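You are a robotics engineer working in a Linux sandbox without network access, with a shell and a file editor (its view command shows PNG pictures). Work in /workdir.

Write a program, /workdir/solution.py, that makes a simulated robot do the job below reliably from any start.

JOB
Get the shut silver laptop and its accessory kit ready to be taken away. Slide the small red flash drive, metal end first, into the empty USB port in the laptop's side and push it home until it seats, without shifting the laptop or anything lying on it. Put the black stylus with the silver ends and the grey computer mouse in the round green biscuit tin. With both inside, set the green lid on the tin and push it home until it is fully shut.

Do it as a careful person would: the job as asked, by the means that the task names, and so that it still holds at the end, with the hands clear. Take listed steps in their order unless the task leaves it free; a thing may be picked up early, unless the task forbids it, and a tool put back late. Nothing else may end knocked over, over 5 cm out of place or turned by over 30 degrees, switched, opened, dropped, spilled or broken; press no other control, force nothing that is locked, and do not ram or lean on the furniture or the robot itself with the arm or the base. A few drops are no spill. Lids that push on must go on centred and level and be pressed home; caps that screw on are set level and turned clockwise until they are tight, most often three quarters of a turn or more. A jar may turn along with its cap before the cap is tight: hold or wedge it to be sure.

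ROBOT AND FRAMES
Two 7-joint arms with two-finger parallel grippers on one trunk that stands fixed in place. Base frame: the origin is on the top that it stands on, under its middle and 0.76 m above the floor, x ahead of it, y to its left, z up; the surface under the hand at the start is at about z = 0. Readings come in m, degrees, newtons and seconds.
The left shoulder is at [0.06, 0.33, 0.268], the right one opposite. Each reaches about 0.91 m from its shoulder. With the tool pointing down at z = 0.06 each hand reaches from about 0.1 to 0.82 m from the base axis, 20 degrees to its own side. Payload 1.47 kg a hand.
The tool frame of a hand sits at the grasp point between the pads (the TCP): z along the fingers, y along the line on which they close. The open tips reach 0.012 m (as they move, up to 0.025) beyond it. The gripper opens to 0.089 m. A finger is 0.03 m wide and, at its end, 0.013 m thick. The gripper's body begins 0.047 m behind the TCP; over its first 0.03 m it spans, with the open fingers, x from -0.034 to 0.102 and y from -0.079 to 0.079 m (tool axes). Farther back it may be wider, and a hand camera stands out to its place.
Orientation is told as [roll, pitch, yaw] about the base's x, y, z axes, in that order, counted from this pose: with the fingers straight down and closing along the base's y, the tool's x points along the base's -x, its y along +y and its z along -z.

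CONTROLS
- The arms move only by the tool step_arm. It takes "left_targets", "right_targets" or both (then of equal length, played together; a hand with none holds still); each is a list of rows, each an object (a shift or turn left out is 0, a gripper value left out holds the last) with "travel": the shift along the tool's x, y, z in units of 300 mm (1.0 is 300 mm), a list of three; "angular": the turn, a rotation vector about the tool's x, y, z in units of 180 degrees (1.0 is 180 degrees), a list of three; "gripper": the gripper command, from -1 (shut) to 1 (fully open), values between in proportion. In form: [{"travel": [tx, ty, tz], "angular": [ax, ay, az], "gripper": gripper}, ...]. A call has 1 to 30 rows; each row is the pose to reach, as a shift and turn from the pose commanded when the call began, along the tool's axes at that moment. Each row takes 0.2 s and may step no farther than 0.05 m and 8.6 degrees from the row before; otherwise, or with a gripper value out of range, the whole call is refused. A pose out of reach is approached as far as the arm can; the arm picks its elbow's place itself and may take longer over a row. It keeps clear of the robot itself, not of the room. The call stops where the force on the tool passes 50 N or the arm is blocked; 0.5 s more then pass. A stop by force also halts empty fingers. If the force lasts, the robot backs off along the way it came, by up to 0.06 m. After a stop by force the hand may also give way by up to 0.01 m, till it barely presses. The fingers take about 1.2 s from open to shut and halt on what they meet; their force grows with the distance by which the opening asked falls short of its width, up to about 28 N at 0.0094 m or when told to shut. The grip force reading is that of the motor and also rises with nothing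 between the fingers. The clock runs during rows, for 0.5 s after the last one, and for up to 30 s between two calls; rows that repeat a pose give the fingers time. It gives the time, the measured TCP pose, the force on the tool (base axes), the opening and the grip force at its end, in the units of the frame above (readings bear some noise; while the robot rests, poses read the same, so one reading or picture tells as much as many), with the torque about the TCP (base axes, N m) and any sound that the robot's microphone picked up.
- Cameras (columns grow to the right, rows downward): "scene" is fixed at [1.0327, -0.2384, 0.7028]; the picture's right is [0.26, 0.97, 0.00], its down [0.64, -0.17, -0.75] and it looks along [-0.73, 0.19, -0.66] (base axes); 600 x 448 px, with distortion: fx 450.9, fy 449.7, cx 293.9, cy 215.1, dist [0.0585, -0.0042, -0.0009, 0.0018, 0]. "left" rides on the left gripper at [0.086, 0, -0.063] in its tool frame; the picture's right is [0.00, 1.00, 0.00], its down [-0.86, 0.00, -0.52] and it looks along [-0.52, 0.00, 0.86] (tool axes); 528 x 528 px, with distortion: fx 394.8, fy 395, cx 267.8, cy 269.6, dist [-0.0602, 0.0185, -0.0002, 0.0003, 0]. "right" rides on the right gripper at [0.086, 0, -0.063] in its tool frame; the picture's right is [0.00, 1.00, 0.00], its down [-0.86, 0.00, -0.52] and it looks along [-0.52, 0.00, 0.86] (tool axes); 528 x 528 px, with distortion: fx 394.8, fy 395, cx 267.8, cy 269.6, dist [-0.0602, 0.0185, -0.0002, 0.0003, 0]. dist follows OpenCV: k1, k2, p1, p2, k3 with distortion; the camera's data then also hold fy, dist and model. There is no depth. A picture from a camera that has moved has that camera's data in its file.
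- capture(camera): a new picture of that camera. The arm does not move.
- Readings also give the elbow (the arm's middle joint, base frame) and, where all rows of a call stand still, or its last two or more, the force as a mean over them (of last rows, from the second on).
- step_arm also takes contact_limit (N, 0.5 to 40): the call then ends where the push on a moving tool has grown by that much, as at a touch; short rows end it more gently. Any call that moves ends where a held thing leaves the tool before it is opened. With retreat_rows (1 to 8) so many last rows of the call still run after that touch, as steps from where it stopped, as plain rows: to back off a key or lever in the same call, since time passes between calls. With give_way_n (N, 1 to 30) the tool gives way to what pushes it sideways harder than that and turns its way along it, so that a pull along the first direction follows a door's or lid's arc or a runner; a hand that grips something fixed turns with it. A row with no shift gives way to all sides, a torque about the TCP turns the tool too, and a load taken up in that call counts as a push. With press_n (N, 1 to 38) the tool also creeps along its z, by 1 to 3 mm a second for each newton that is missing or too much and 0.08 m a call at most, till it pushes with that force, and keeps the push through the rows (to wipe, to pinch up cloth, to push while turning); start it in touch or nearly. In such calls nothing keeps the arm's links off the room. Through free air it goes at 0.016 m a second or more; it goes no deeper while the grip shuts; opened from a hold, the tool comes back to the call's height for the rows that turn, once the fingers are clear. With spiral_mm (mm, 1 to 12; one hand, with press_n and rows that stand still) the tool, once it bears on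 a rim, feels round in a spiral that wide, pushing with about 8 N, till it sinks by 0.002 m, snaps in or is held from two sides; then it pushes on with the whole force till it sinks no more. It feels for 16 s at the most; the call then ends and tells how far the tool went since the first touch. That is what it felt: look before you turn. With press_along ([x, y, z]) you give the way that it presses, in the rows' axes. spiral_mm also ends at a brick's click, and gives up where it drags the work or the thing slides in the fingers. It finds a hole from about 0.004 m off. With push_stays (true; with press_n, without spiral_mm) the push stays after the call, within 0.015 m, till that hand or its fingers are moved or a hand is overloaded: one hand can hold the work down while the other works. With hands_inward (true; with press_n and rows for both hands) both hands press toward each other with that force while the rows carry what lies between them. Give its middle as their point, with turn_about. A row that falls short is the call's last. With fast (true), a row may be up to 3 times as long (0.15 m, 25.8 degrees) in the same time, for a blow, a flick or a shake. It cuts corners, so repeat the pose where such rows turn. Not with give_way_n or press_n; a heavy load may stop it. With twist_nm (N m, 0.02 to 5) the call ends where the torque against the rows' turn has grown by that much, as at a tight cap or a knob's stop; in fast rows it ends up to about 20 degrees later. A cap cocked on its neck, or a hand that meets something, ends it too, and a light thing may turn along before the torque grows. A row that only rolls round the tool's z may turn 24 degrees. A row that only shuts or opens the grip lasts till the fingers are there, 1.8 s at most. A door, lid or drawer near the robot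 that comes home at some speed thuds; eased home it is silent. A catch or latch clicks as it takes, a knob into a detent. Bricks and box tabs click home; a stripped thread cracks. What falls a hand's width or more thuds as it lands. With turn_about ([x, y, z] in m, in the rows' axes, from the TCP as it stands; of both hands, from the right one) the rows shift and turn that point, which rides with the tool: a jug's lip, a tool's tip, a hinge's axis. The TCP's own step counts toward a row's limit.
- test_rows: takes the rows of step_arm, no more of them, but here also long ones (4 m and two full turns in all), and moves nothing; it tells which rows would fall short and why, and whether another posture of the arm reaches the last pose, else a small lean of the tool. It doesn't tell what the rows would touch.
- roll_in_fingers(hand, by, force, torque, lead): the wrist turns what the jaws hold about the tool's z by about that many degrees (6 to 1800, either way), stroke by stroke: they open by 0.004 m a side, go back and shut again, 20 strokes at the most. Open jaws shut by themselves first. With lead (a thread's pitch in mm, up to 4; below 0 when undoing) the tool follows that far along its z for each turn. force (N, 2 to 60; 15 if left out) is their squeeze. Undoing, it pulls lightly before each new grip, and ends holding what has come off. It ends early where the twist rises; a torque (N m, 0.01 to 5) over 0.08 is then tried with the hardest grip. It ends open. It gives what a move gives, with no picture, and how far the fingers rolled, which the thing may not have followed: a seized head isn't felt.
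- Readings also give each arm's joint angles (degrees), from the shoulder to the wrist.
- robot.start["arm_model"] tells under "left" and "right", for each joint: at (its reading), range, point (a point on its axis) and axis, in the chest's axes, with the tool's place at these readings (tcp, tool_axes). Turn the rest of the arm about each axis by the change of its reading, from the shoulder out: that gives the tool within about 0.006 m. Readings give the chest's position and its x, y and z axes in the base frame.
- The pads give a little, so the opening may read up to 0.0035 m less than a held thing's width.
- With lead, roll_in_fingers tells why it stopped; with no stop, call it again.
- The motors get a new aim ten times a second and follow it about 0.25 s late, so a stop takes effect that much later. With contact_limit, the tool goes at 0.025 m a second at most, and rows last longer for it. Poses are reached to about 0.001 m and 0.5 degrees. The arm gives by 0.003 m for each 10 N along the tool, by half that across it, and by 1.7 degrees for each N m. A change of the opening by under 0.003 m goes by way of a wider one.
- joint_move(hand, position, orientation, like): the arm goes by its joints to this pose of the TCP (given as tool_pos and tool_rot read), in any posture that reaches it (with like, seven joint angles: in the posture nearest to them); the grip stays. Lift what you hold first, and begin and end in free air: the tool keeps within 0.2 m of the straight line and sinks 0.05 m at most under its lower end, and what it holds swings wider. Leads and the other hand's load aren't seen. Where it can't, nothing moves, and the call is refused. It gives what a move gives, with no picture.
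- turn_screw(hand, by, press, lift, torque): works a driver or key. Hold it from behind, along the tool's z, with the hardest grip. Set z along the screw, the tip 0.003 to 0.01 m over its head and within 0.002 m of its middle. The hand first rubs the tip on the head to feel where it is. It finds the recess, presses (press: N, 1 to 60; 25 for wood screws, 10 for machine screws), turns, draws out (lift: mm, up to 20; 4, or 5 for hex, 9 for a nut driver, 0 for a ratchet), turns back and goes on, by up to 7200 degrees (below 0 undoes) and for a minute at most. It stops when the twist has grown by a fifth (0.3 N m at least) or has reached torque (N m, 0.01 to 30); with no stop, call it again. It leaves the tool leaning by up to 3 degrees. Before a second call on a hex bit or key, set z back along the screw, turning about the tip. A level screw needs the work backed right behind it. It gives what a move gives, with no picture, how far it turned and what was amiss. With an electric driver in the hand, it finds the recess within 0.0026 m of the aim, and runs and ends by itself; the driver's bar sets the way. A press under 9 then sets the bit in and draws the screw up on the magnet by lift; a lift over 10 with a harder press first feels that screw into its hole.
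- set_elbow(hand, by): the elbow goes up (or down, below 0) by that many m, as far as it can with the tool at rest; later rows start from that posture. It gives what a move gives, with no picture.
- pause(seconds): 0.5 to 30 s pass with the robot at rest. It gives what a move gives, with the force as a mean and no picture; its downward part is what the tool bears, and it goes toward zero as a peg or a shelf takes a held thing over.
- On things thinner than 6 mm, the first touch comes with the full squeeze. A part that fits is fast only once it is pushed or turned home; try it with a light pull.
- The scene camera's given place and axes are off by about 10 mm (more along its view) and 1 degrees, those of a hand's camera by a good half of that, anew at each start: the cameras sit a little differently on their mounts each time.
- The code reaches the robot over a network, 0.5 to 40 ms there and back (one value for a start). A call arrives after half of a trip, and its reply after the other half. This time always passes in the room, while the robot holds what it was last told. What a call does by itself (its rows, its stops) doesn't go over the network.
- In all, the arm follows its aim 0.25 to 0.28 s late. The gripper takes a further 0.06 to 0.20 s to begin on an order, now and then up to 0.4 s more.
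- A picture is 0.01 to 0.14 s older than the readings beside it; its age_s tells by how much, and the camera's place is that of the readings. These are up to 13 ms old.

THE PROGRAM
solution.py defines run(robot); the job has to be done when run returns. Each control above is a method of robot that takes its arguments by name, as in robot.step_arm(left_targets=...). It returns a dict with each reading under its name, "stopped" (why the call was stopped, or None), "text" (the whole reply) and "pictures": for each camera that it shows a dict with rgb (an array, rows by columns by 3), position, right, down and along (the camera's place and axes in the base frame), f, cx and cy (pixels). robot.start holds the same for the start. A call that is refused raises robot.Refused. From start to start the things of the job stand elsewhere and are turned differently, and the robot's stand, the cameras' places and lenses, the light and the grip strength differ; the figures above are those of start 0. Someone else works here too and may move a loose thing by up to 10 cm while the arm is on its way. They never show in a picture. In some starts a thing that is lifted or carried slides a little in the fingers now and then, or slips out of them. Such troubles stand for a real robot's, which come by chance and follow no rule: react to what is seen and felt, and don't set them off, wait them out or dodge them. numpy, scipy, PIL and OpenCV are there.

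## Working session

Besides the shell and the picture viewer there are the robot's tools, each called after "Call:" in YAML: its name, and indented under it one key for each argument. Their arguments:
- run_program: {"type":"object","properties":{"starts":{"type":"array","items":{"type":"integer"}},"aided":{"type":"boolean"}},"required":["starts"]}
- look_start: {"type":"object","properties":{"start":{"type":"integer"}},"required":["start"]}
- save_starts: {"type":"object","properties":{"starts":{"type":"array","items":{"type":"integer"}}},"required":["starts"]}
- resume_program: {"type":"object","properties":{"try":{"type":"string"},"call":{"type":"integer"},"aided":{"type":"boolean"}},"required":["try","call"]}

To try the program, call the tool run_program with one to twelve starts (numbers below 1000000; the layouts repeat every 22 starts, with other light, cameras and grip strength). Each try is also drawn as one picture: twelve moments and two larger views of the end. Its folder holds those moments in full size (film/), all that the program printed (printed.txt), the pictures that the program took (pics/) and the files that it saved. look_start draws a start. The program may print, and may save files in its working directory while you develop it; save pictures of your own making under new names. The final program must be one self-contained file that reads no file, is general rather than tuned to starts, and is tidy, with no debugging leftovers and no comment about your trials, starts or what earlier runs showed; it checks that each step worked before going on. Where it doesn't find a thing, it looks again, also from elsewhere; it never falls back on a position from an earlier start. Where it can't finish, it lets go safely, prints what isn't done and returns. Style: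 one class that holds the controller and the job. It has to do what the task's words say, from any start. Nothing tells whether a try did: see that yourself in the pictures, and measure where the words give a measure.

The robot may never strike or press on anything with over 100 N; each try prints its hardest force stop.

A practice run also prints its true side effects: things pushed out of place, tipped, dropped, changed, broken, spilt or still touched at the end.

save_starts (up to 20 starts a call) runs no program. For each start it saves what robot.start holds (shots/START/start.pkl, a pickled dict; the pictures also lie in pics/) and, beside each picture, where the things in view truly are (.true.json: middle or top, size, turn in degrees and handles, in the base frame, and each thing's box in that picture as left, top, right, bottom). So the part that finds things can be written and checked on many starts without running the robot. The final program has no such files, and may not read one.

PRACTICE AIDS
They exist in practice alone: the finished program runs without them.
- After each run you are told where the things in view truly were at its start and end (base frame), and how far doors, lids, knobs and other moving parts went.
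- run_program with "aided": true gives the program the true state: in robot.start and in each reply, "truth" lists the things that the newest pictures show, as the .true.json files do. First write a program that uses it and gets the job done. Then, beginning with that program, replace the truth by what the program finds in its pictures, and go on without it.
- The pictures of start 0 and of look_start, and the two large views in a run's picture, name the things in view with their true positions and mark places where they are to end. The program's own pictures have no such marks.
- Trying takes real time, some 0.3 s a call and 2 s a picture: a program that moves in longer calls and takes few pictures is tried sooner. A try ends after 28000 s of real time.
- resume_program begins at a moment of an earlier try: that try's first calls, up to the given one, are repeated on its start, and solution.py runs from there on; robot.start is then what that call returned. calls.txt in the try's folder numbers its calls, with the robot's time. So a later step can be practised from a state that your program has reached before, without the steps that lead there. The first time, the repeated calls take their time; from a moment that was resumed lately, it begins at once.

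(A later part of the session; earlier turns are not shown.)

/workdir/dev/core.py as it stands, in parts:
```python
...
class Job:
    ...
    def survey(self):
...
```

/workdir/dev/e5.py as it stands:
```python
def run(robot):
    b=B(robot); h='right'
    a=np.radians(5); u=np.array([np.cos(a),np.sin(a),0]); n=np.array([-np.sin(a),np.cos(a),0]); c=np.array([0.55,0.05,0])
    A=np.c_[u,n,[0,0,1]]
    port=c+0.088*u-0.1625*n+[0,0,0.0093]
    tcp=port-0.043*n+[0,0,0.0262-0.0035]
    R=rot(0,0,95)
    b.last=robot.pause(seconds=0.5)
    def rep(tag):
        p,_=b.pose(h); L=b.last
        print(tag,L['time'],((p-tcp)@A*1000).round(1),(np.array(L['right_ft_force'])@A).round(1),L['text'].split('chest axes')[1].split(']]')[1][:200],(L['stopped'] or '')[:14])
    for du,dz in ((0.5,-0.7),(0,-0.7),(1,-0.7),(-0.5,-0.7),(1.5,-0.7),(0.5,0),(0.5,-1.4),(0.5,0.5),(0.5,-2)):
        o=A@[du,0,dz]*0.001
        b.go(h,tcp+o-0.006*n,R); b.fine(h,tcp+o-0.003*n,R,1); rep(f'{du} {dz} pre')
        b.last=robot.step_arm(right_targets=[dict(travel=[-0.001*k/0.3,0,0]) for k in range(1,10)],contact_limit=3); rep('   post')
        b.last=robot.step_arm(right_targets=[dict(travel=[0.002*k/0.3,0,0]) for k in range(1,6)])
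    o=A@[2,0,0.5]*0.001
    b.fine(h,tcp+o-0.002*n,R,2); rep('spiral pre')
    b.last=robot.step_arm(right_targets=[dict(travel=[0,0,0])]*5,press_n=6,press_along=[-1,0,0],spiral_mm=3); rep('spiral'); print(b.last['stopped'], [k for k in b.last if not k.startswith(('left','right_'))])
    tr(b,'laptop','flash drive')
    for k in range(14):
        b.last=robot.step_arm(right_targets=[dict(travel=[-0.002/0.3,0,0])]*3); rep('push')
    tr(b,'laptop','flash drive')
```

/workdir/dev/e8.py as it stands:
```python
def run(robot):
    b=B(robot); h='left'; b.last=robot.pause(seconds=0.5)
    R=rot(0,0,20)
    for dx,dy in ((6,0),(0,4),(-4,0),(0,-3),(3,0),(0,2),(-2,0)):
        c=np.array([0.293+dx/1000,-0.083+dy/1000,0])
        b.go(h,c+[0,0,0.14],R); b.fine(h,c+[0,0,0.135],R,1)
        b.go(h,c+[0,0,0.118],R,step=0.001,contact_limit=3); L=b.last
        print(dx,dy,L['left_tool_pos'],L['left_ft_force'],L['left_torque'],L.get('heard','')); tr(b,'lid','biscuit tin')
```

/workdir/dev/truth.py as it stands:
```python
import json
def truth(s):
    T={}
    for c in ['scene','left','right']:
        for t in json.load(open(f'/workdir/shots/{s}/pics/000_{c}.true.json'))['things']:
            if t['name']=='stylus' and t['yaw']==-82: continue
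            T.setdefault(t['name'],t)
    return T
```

```bash
cd /workdir; cat > dev/cal3.py <<'E'
import pickle,glob,sys,time,cv2,numpy as np
from scipy.spatial.transform import Rotation
from scipy.optimize import least_squares
np.set_printoptions(precision=2,suppress=True,linewidth=170)
H=("left","right")
def K(p): return np.array([[p['f'],0,p['cx']],[0,p['fy'],p['cy']],[0,0,1]])
def feats(v):
    g=cv2.cvtColor(v['rgb'],cv2.COLOR_RGB2GRAY)
    hsv=cv2.cvtColor(v['rgb'],cv2.COLOR_RGB2HSV)
    m=((hsv[...,1]>120)&(hsv[...,0]<25)&(hsv[...,2]>40)).astype(np.uint8)
    m=cv2.erode(cv2.medianBlur(m,5),np.ones((9,9)))
    k,d=cv2.SIFT_create(1500,contrastThreshold=0.008,edgeThreshold=15).detectAndCompute(g,m)
    uv=np.array([q.pt for q in k])-0.25
    n=cv2.undistortPoints(uv[:,None],K(v),np.array(v['dist']))[:,0]
    ray=np.c_[n,np.ones(len(n))]
    C=np.c_[v['right'],v['down'],v['along']]; w=ray@C.T
    return ray,d,v['position']+w*(-v['position'][2]/w[:,2])[:,None]
def solve(V,M):
    Cs=np.array([np.c_[v['right'],v['down'],v['along']] for v in V]); Ps=np.array([v['position'] for v in V]); h=np.array([H.index(v['hand']) for v in V])
    i,j=M[:,0].astype(int),M[:,1].astype(int); ra,rb=M[:,2:5],M[:,5:8]
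    def res(x):
        e=x.reshape(2,6)[h]
        C=Cs@Rotation.from_rotvec(e[:,:3]).as_matrix(); P=Ps+np.einsum('nij,nj->ni',Cs,e[:,3:])
        w=np.einsum('nij,nj->ni',C[i],ra); X=P[i]-w*(P[i,2]/w[:,2])[:,None]
        q=np.einsum('nji,nj->ni',C[j],X-P[j])
        return np.r_[((q[:,:2]/q[:,2:]-rb[:,:2])*395).ravel(),x*30]
    x=np.zeros(12)
    for fs in (5,2,0.7): x=least_squares(res,x,loss='cauchy',f_scale=fs,x_scale=0.01).x
    r=np.linalg.norm(res(x)[:-12].reshape(-1,2),axis=1)
    return x,r
for f in sorted(glob.glob('runs/01[45]*/survey.pkl')):
    V=pickle.load(open(f,'rb'))['views']; t0=time.time()
    F=[feats(v) for v in V]; M=[]
    for i in range(len(V)):
        for j in range(i):
            gap=((F[i][2][:,None,:2]-F[j][2][None,:,:2])**2).sum(2)<0.04**2
            for pair in cv2.BFMatcher().knnMatch(F[i][1],F[j][1],k=2,mask=gap.astype(np.uint8)):
                if len(pair)==2 and pair[0].distance<0.65*pair[1].distance and pair[0].distance<250: M.append(np.r_[i,j,F[i][0][pair[0].queryIdx],F[j][0][pair[0].trainIdx]])
    M=np.array(M); t1=time.time()
    x,r=solve(V,M); t2=time.time()
    sc=np.tile([57.3]*3+[1000]*3,2)
    print(f[5:17],len(M),x*sc,'med',np.median(r).round(2),round(t1-t0,1),round(t2-t1,1))
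    a,_=solve(V,M[(M[:,0]+M[:,1])%2==0]); b,_=solve(V,M[(M[:,0]+M[:,1])%2==1])
    print('    half diff/2',(a-b)*sc/2)
E
python3 dev/cal3.py
```

```text
014_start0/s 4610 [  0.13   0.3   -0.01   5.23   2.64 -10.34  -0.43   0.23  -0.15  -2.81   4.41  -3.49] med 1.62 15.1 0.8
    half diff/2 [ 0.01  0.01  0.   -0.1   0.08 -0.12  0.02  0.01 -0.01 -0.06  0.14 -0.02]
014_start23/ 4844 [-0.15 -0.07  0.03 -2.02 -1.28  6.13 -0.51  0.65 -0.34  2.07  0.57  4.59] med 2.05 18.8 0.8
    half diff/2 [ 0.01  0.01 -0.   -0.03  0.12 -0.05  0.01 -0.02 -0.01  0.08  0.08 -0.01]
015_start22/ 4705 [ -0.53   0.2    0.03   2.16  -0.34  -1.62  -0.69   0.68  -0.07   0.8    2.69 -10.85] med 1.61 19.0 0.7
    half diff/2 [ 0.01  0.01  0.01 -0.07  0.09 -0.1  -0.01  0.01 -0.01 -0.1  -0.11 -0.  ]
015_start25/ 5512 [ 0.39 -0.31  0.09  3.61  5.11 -4.95  0.1   0.39  0.04  6.07  1.69  4.71] med 1.69 18.4 1.2
    half diff/2 [ 0.    0.01 -0.03  0.05  0.03 -0.05  0.01  0.02 -0.01 -0.12 -0.03 -0.03]
015_start26/ 5475 [ 0.13 -0.39 -0.11  0.68 -1.12 -9.02  0.36  0.25 -0.33 -2.67  3.18 11.01] med 1.9 16.7 1.3
    half diff/2 [-0.03 -0.   -0.01 -0.03 -0.17  0.05 -0.01  0.03  0.   -0.21 -0.09  0.02]
015_start29/ 4417 [-0.26  0.26  0.02  0.32  0.45 12.72  0.05 -0.31 -0.39  4.18  2.57  1.06] med 2.07 15.8 0.7
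    half diff/2 [ 0.    0.02 -0.03 -0.09 -0.   -0.11 -0.01 -0.   -0.01  0.02 -0.06 -0.02]
015_start34/ 5111 [ 0.35 -0.09 -0.81 -7.   -5.92  6.12  0.08  0.11 -0.09  6.86  0.51  6.55] med 1.81 19.8 1.0
    half diff/2 [-0.02  0.02 -0.01 -0.11 -0.16  0.11  0.02 -0.01 -0.    0.11  0.15 -0.05]
015_start35/ 4778 [ 0.01 -0.15  0.12  3.77  3.38  9.24  0.18 -1.08  0.44 -2.32  2.97  8.64] med 1.8 16.7 0.8
    half diff/2 [-0.   -0.01 -0.03  0.1  -0.02 -0.03  0.01 -0.   -0.02  0.01 -0.05  0.01]
015_start39/ 6204 [ 0.23  0.41 -0.46  0.38 -0.2   5.9  -0.09  0.52 -0.12  0.92 -4.06 10.89] med 1.79 20.4 1.3
    half diff/2 [-0.01  0.03  0.04 -0.25 -0.18 -0.08  0.01 -0.01  0.    0.06  0.11 -0.05]
015_start42/ 5424 [ 0.38  0.22  0.35  3.72  3.28 -1.52 -0.27 -0.   -0.43  0.17  0.79  5.46] med 2.01 18.0 1.3
    half diff/2 [ 0.01  0.01  0.02 -0.08  0.08 -0.1   0.01 -0.    0.    0.01  0.05 -0.01]
```

```bash
cd /workdir; cat > dev/col.py <<'E'
import pickle,glob,sys,cv2,numpy as np
sys.path.insert(0,'dev')
from truth import truth
np.set_printoptions(precision=2,suppress=True,linewidth=170)
rows=[]
for s in range(22):
    d=pickle.load(open(f'shots/{s}/start.pkl','rb'))
    for h in ('left','right'):
        rgb=d['pictures'][h]['rgb']; hsv=cv2.cvtColor(rgb,cv2.COLOR_RGB2HSV)
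        m=(hsv[...,1]>120)&(hsv[...,0]<25)&(hsv[...,2]>40)
        rows.append(np.r_[np.median(rgb[m],0),np.median(rgb[470:,:60].reshape(-1,3),0),np.percentile(hsv[m][:,0],[1,50,99]),np.percentile(hsv[m][:,1],[2,50])])
rows=np.array(rows); print(rows.min(0),rows.max(0),sep='\n')
E
python3 dev/col.py
python3 - <<'E'
import pickle,glob,cv2,numpy as np
ims=[]
for f in sorted(glob.glob('/workdir/runs/015*/survey.pkl')):
    V=pickle.load(open(f,'rb'))['views']
    R=[v for v in V[2:] if v['hand']=='right']; L=[v for v in V[2:] if v['hand']=='left']
    ims.append(np.vstack([cv2.resize(v['rgb'],None,fx=.45,fy=.45,interpolation=cv2.INTER_AREA) for v in (R[1],R[2],L[1],L[2])]))
cv2.imwrite('/workdir/dev/m.png',np.hstack(ims)[...,::-1])
E
```

```text
[ 97.  50.  12.  14.  10.   6.   5.  13.  16. 121. 209.]
[188. 105.  33.  51.  41.  30.  11.  15.  24. 151. 225.]
```

View /workdir/dev/m.png

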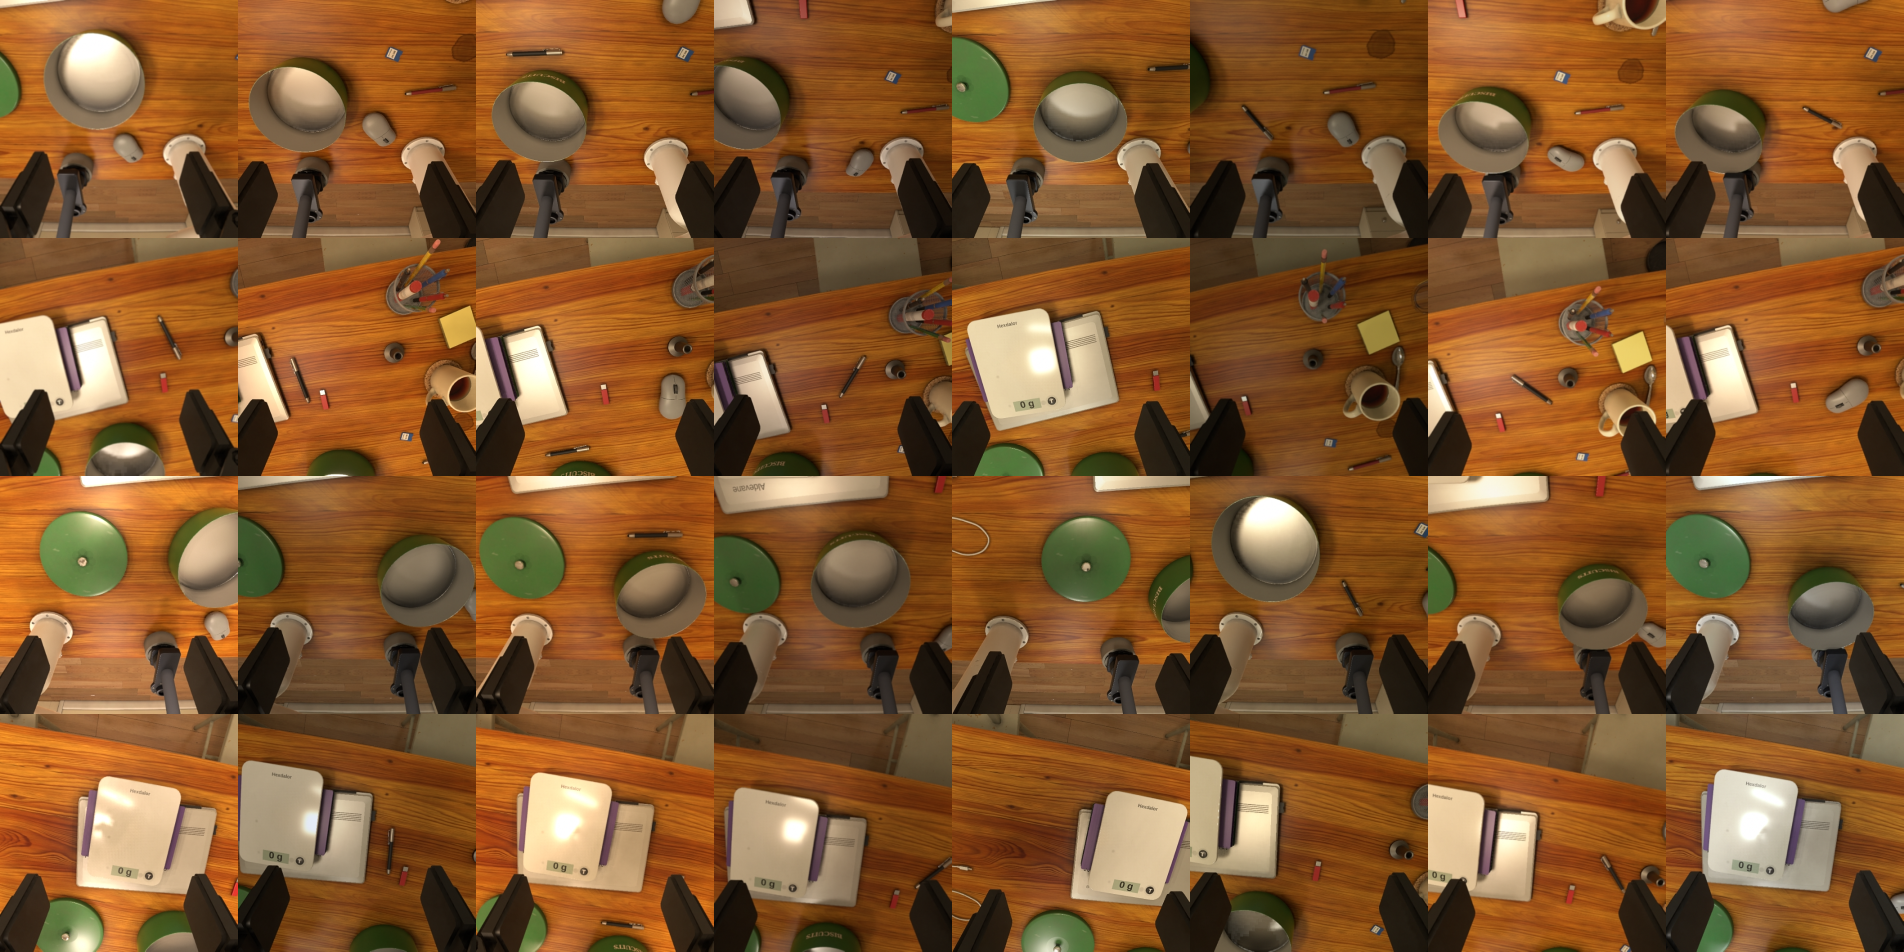

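```bash
cd /workdir; cat > dev/col2.py <<'E'
import pickle,glob,sys,cv2,numpy as np,re
sys.path.insert(0,'dev')
ims=[];i2=[];i3=[]
for f in sorted(glob.glob('/workdir/runs/015*/survey.pkl'))[1:7]:
    V=pickle.load(open(f,'rb'))['views']
    R=[v for v in V[2:] if v['hand']=='right']
    allp=np.concatenate([v['rgb'][::4,::4].reshape(-1,3) for v in R]); hsv=cv2.cvtColor(allp[None],cv2.COLOR_RGB2HSV)[0]
    wood=np.median(allp[(hsv[:,1]>150)&(hsv[:,0]<22)&(hsv[:,2]>40)],0)
    print(wood,[np.median(v['rgb'][...,0]) for v in R])
    col=[]
    for v in (R[1],R[2]):
        a=cv2.GaussianBlur(v['rgb'].astype(np.float32),(0,0),0.8)+3
        g=np.log(a[...,1]/a[...,0])-np.log((wood[1]+3)/(wood[0]+3))
        b=a[...,2]/a[...,1]
        col+= [cv2.applyColorMap(np.clip(128+g*160,0,255).astype(np.uint8),cv2.COLORMAP_TURBO),cv2.applyColorMap(np.clip(b*200,0,255).astype(np.uint8),cv2.COLORMAP_TURBO)]
    ims.append(np.vstack([cv2.resize(c,None,fx=.6,fy=.6,interpolation=cv2.INTER_AREA) for c in col]))
cv2.imwrite('/workdir/dev/m.png',np.hstack(ims))
E
python3 dev/col2.py
```

```text
[153.  78.  22.] [np.float64(152.0), np.float64(144.0), np.float64(160.0), np.float64(140.0), np.float64(143.0), np.float64(152.0), np.float64(149.0)]
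[156.  83.  24.] [np.float64(153.0), np.float64(146.0), np.float64(155.0), np.float64(152.0), np.float64(147.0), np.float64(147.0), np.float64(150.0)]
[122.  64.  20.] [np.float64(127.0), np.float64(115.0), np.float64(109.0), np.float64(118.0), np.float64(121.0), np.float64(97.0), np.float64(115.0)]
[149.  83.  25.] [np.float64(149.0), np.float64(135.0), np.float64(138.0), np.float64(138.0), np.float64(139.0), np.float64(155.0), np.float64(159.0)]
[101.  55.  15.] [np.float64(113.0), np.float64(105.0), np.float64(99.0), np.float64(94.0), np.float64(88.0), np.float64(92.0), np.float64(81.0)]
[159.  85.  26.] [np.float64(172.0), np.float64(157.0), np.float64(157.0), np.float64(147.0), np.float64(157.0), np.float64(139.0), np.float64(145.0)]
```

View /workdir/dev/m.png

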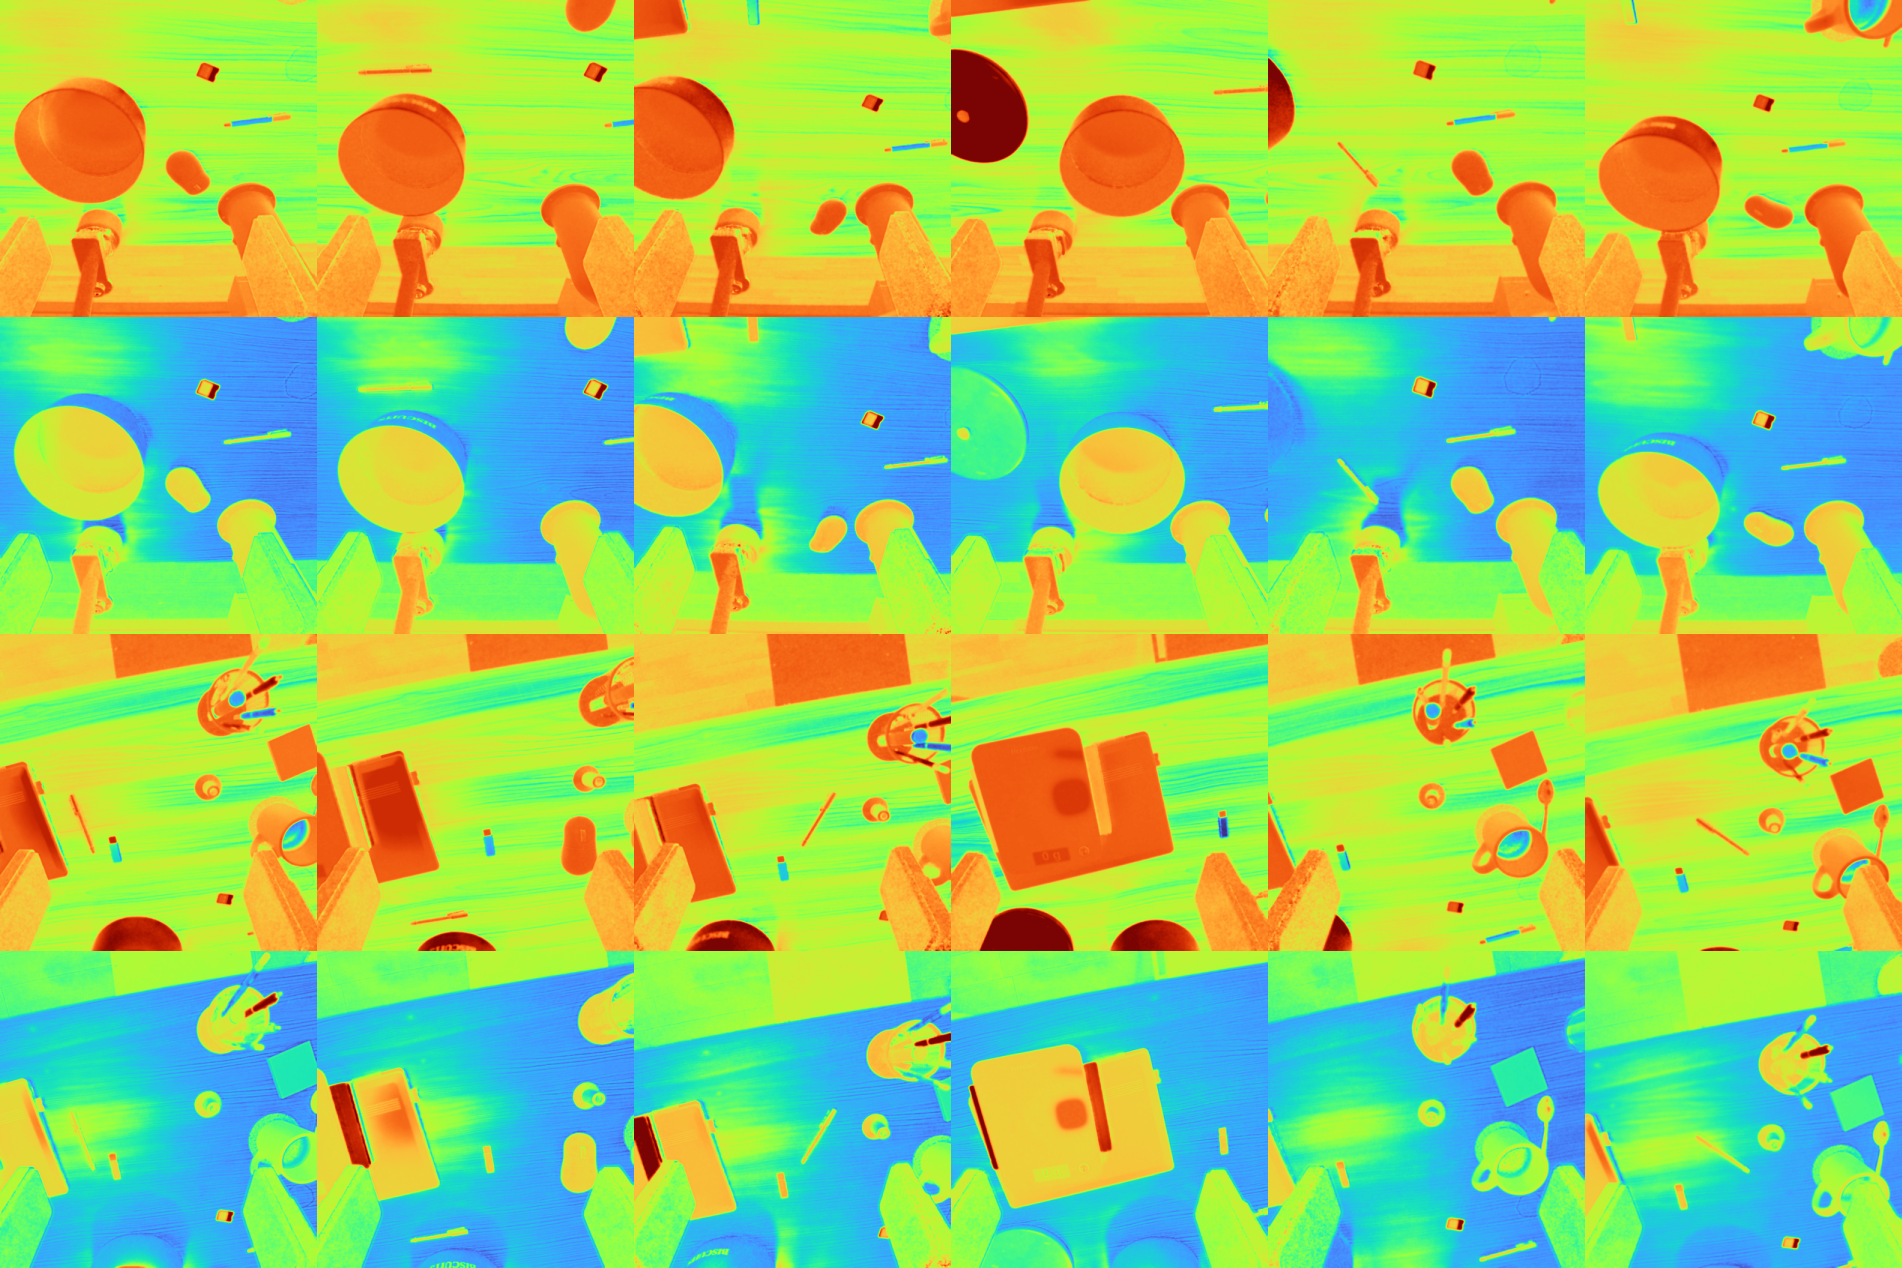

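```bash
cd /workdir; cat > dev/col3.py <<'E'
import pickle,glob,sys,cv2,numpy as np,re
sys.path.insert(0,'dev')
from truth import truth
np.set_printoptions(precision=2,suppress=True,linewidth=170)
exec(open('dev/cal3.py').read().split("for f in sorted")[0])
from collections import defaultdict
S=defaultdict(list)
for f in sorted(glob.glob('runs/01[45]*/survey.pkl')):
    V=pickle.load(open(f,'rb'))['views']; s=int(re.search(r'start(\d+)',f).group(1)); T=truth(s%22)
    for v in V[2:]:
        for t in v['truth']:
            if not(t['name']=='stylus' and t['yaw']==-82): T.setdefault(t['name'],t)
    F=[feats(v) for v in V]; M=[]
    for i in range(len(V)):
        for j in range(i):
            a,b=F[i],F[j]
            sim=a[1]@b[1].T/512**2
            k=sim.argmax(1); ok=(sim.max(1)>0.9)&(np.linalg.norm(a[2]-b[2][k],axis=1)<0.03)
            M.append(np.c_[np.full(ok.sum(),i),np.full(ok.sum(),j),a[0][ok],b[0][k[ok]]])
    M=np.concatenate(M); x,r=solve(V,M); print(s,len(M),x*np.tile([57.3]*3+[1000]*3,2),np.median(r))
    pickle.dump((x,T),open(f.replace('survey','cal'),'wb'))
    for hi,h in enumerate(H):
        R=[v for v in V[2:] if v['hand']==h]
        allp=np.concatenate([v['rgb'][::4,::4].reshape(-1,3) for v in R]); hsv=cv2.cvtColor(allp[None],cv2.COLOR_RGB2HSV)[0]
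        wood=np.median(allp[(hsv[:,1]>150)&(hsv[:,0]<22)&(hsv[:,2]>40)],0)+3
        for v in R:
            C=np.c_[v['right'],v['down'],v['along']]; P=v['position']+C@x[hi*6+3:hi*6+6]; C=C@Rotation.from_rotvec(x[hi*6:hi*6+3]).as_matrix()
            def samp(name,c,yaw,pts):
                a=np.radians(yaw); pts=np.array(pts,float); w=pts@np.array([[np.cos(a),np.sin(a),0],[-np.sin(a),np.cos(a),0],[0,0,1]])+[c[0],c[1],0]
                q=(w-P)@C
                if (q[:,2]<0.05).any() or np.abs(q[:,:2]/q[:,2:]).max()>0.7: return
                uv=cv2.projectPoints(q,np.zeros(3),np.zeros(3),K(v),np.array(v['dist']))[0][:,0]
                if uv.min()<3 or uv.max()>524 or ((uv[:,1]>320)&((uv[:,0]<160)|(uv[:,0]>365))).any(): return
                col=cv2.remap(v['rgb'].astype(np.float32),uv[None,:,0].astype(np.float32),uv[None,:,1].astype(np.float32),cv2.INTER_LINEAR)[0]+3
                S[name].append(np.median(np.c_[np.log(col[:,1]/col[:,0]*wood[0]/wood[1]),col[:,2]/col[:,1],col[:,1]/wood[1]],0))
            t=T['computer mouse']; samp('mouse',t['centre'],t['yaw'],[[a,b,0.03] for a in(-.015,.015) for b in(-.03,0,.03)])
            t=T['stylus']
            for k in np.arange(-.055,.056,.01): samp('sty%+.3f'%k,t['centre'],t['yaw'],[[k+a,0,0.005] for a in(-.002,0,.002)])
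            t=T['flash drive']; samp('drive',t['centre'],0,[[a,0,.007] for a in(-.02,-.01,0,.01)]); samp('plug',t['centre'],0,[[a,0,.006] for a in(.018,.02,.022)])
            t=T['lid']; samp('lid',t['centre'],0,[[a,b,.016] for a in(-.05,.05) for b in(-.05,.05)])
            t=T['biscuit tin']; samp('tin',t['centre'],0,[[a,b,.085] for a in(-.06,.06) for b in(-.06,.06)])
            t=T['mug']; samp('mug',t['centre'],0,[[a,b,.03] for a in(-.01,.01) for b in(-.01,.01)])
            t=T['laptop']; samp('laptop',t['centre'],-85,[[.14,b,.017] for b in(-.08,0,.08)])
            samp('decoy',np.array(t['centre'][:2])+[-.288,-.56],-82,[[a,0,.005] for a in(-.02,-.01,0)])
for k in sorted(S): 
    a=np.array(S[k]); print(k.ljust(10),len(a),*[np.percentile(a[:,i],[2,10,50,90,98]) for i in range(3)])
E
time python3 dev/col3.py
```

```text
0 6880 [  0.12   0.29  -0.01   5.34   2.58 -10.33  -0.44   0.22  -0.15  -2.79   4.37  -3.47] 1.706450524862912
23 6559 [-0.15 -0.07  0.03 -2.02 -1.31  6.14 -0.51  0.65 -0.34  2.08  0.57  4.56] 1.653757956125566
22 6506 [ -0.54   0.2    0.03   2.15  -0.35  -1.59  -0.69   0.68  -0.07   0.79   2.7  -10.86] 1.5672226936143114
25 7081 [ 0.39 -0.31  0.08  3.62  5.07 -4.88  0.1   0.39  0.05  6.07  1.67  4.68] 1.5163895451021476
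26 7146 [ 0.15 -0.39 -0.13  0.7  -0.92 -9.06  0.35  0.26 -0.33 -2.72  3.11 11.01] 1.5350356416632793
29 6631 [-0.27  0.26  0.04  0.24  0.34 12.77  0.04 -0.32 -0.39  4.19  2.54  1.1 ] 1.991972489500134
34 6472 [ 0.35 -0.07 -0.8  -7.16 -5.9   6.16  0.06  0.12 -0.08  6.82  0.39  6.55] 1.5663191799267602
35 7252 [ 0.02 -0.15  0.12  3.71  3.44  9.23  0.18 -1.09  0.44 -2.24  2.98  8.64] 1.818089357107042
39 8443 [ 0.22  0.42 -0.45  0.26 -0.24  5.9  -0.09  0.53 -0.13  0.94 -4.07 10.91] 1.7316898748636371
42 7325 [ 0.36  0.22  0.36  3.65  3.08 -1.4  -0.26 -0.   -0.43  0.15  0.86  5.41] 1.8096699002603573
decoy      40 [-0.58 -0.56 -0.49 -0.39 -0.29] [0.63 0.64 0.74 0.81 0.82] [0.3  0.31 0.39 0.54 0.63]
drive      34 [-0.81 -0.77 -0.52 -0.19  0.03] [0.74 0.77 0.81 0.84 0.89] [0.43 0.48 0.73 1.08 1.44]
laptop     19 [0.43 0.45 0.48 0.6  0.62] [0.73 0.74 0.8  0.88 0.93] [1.52 1.59 2.1  2.99 3.23]
lid        26 [0.82 0.83 0.86 0.92 0.93] [0.47 0.48 0.53 0.6  0.61] [0.97 1.04 1.29 1.42 1.44]
mouse      15 [0.47 0.47 0.48 0.49 0.5 ] [0.79 0.79 0.82 0.83 0.85] [1.39 1.41 1.55 1.62 1.66]
mug        28 [-0.12  0.03  0.13  0.38  0.4 ] [0.65 0.65 0.68 0.72 0.74] [0.24 0.32 0.84 1.74 1.92]
plug       40 [0.42 0.44 0.47 0.59 0.64] [0.72 0.76 0.8  0.95 0.99] [1.09 1.17 1.9  3.01 3.32]
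sty+0.005  37 [0.2  0.25 0.4  0.45 0.46] [0.59 0.64 0.73 0.8  0.83] [0.26 0.29 0.39 0.64 0.72]
sty+0.015  37 [0.18 0.27 0.4  0.44 0.46] [0.62 0.65 0.72 0.79 0.84] [0.27 0.3  0.39 0.63 0.72]
sty+0.025  38 [0.23 0.28 0.39 0.45 0.48] [0.57 0.59 0.73 0.8  0.82] [0.28 0.31 0.45 0.7  1.62]
sty+0.035  38 [0.28 0.31 0.37 0.46 0.52] [0.66 0.67 0.71 0.8  0.85] [0.83 0.87 1.17 2.07 2.55]
sty+0.045  36 [0.29 0.31 0.36 0.47 0.53] [0.65 0.67 0.71 0.81 0.85] [0.85 0.87 1.15 2.07 2.57]
sty+0.055  34 [0.28 0.29 0.35 0.48 0.51] [0.64 0.67 0.7  0.8  0.84] [0.82 0.86 1.09 2.05 2.44]
sty-0.005  39 [0.2  0.25 0.39 0.44 0.46] [0.58 0.59 0.71 0.79 0.83] [0.25 0.29 0.4  0.58 0.69]
sty-0.015  38 [0.2  0.24 0.38 0.44 0.47] [0.56 0.61 0.71 0.79 0.82] [0.26 0.3  0.41 0.6  0.7 ]
sty-0.025  37 [0.19 0.25 0.39 0.44 0.45] [0.57 0.61 0.71 0.78 0.83] [0.25 0.29 0.4  0.61 0.7 ]
sty-0.035  35 [0.2  0.24 0.39 0.44 0.45] [0.53 0.61 0.72 0.79 0.83] [0.25 0.3  0.4  0.63 0.69]
sty-0.045  35 [0.22 0.26 0.36 0.44 0.47] [0.56 0.63 0.69 0.77 0.83] [0.39 0.44 0.67 1.18 1.7 ]
sty-0.055  33 [0.19 0.23 0.33 0.38 0.49] [0.53 0.59 0.68 0.74 0.83] [0.64 0.75 1.04 1.43 2.46]
tin        10 [0.43 0.44 0.45 0.45 0.45] [0.74 0.75 0.77 0.8  0.8 ] [1.12 1.14 1.27 1.31 1.34]
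real	0m45.292s
user	1m12.700s
sys	0m3.304s
```

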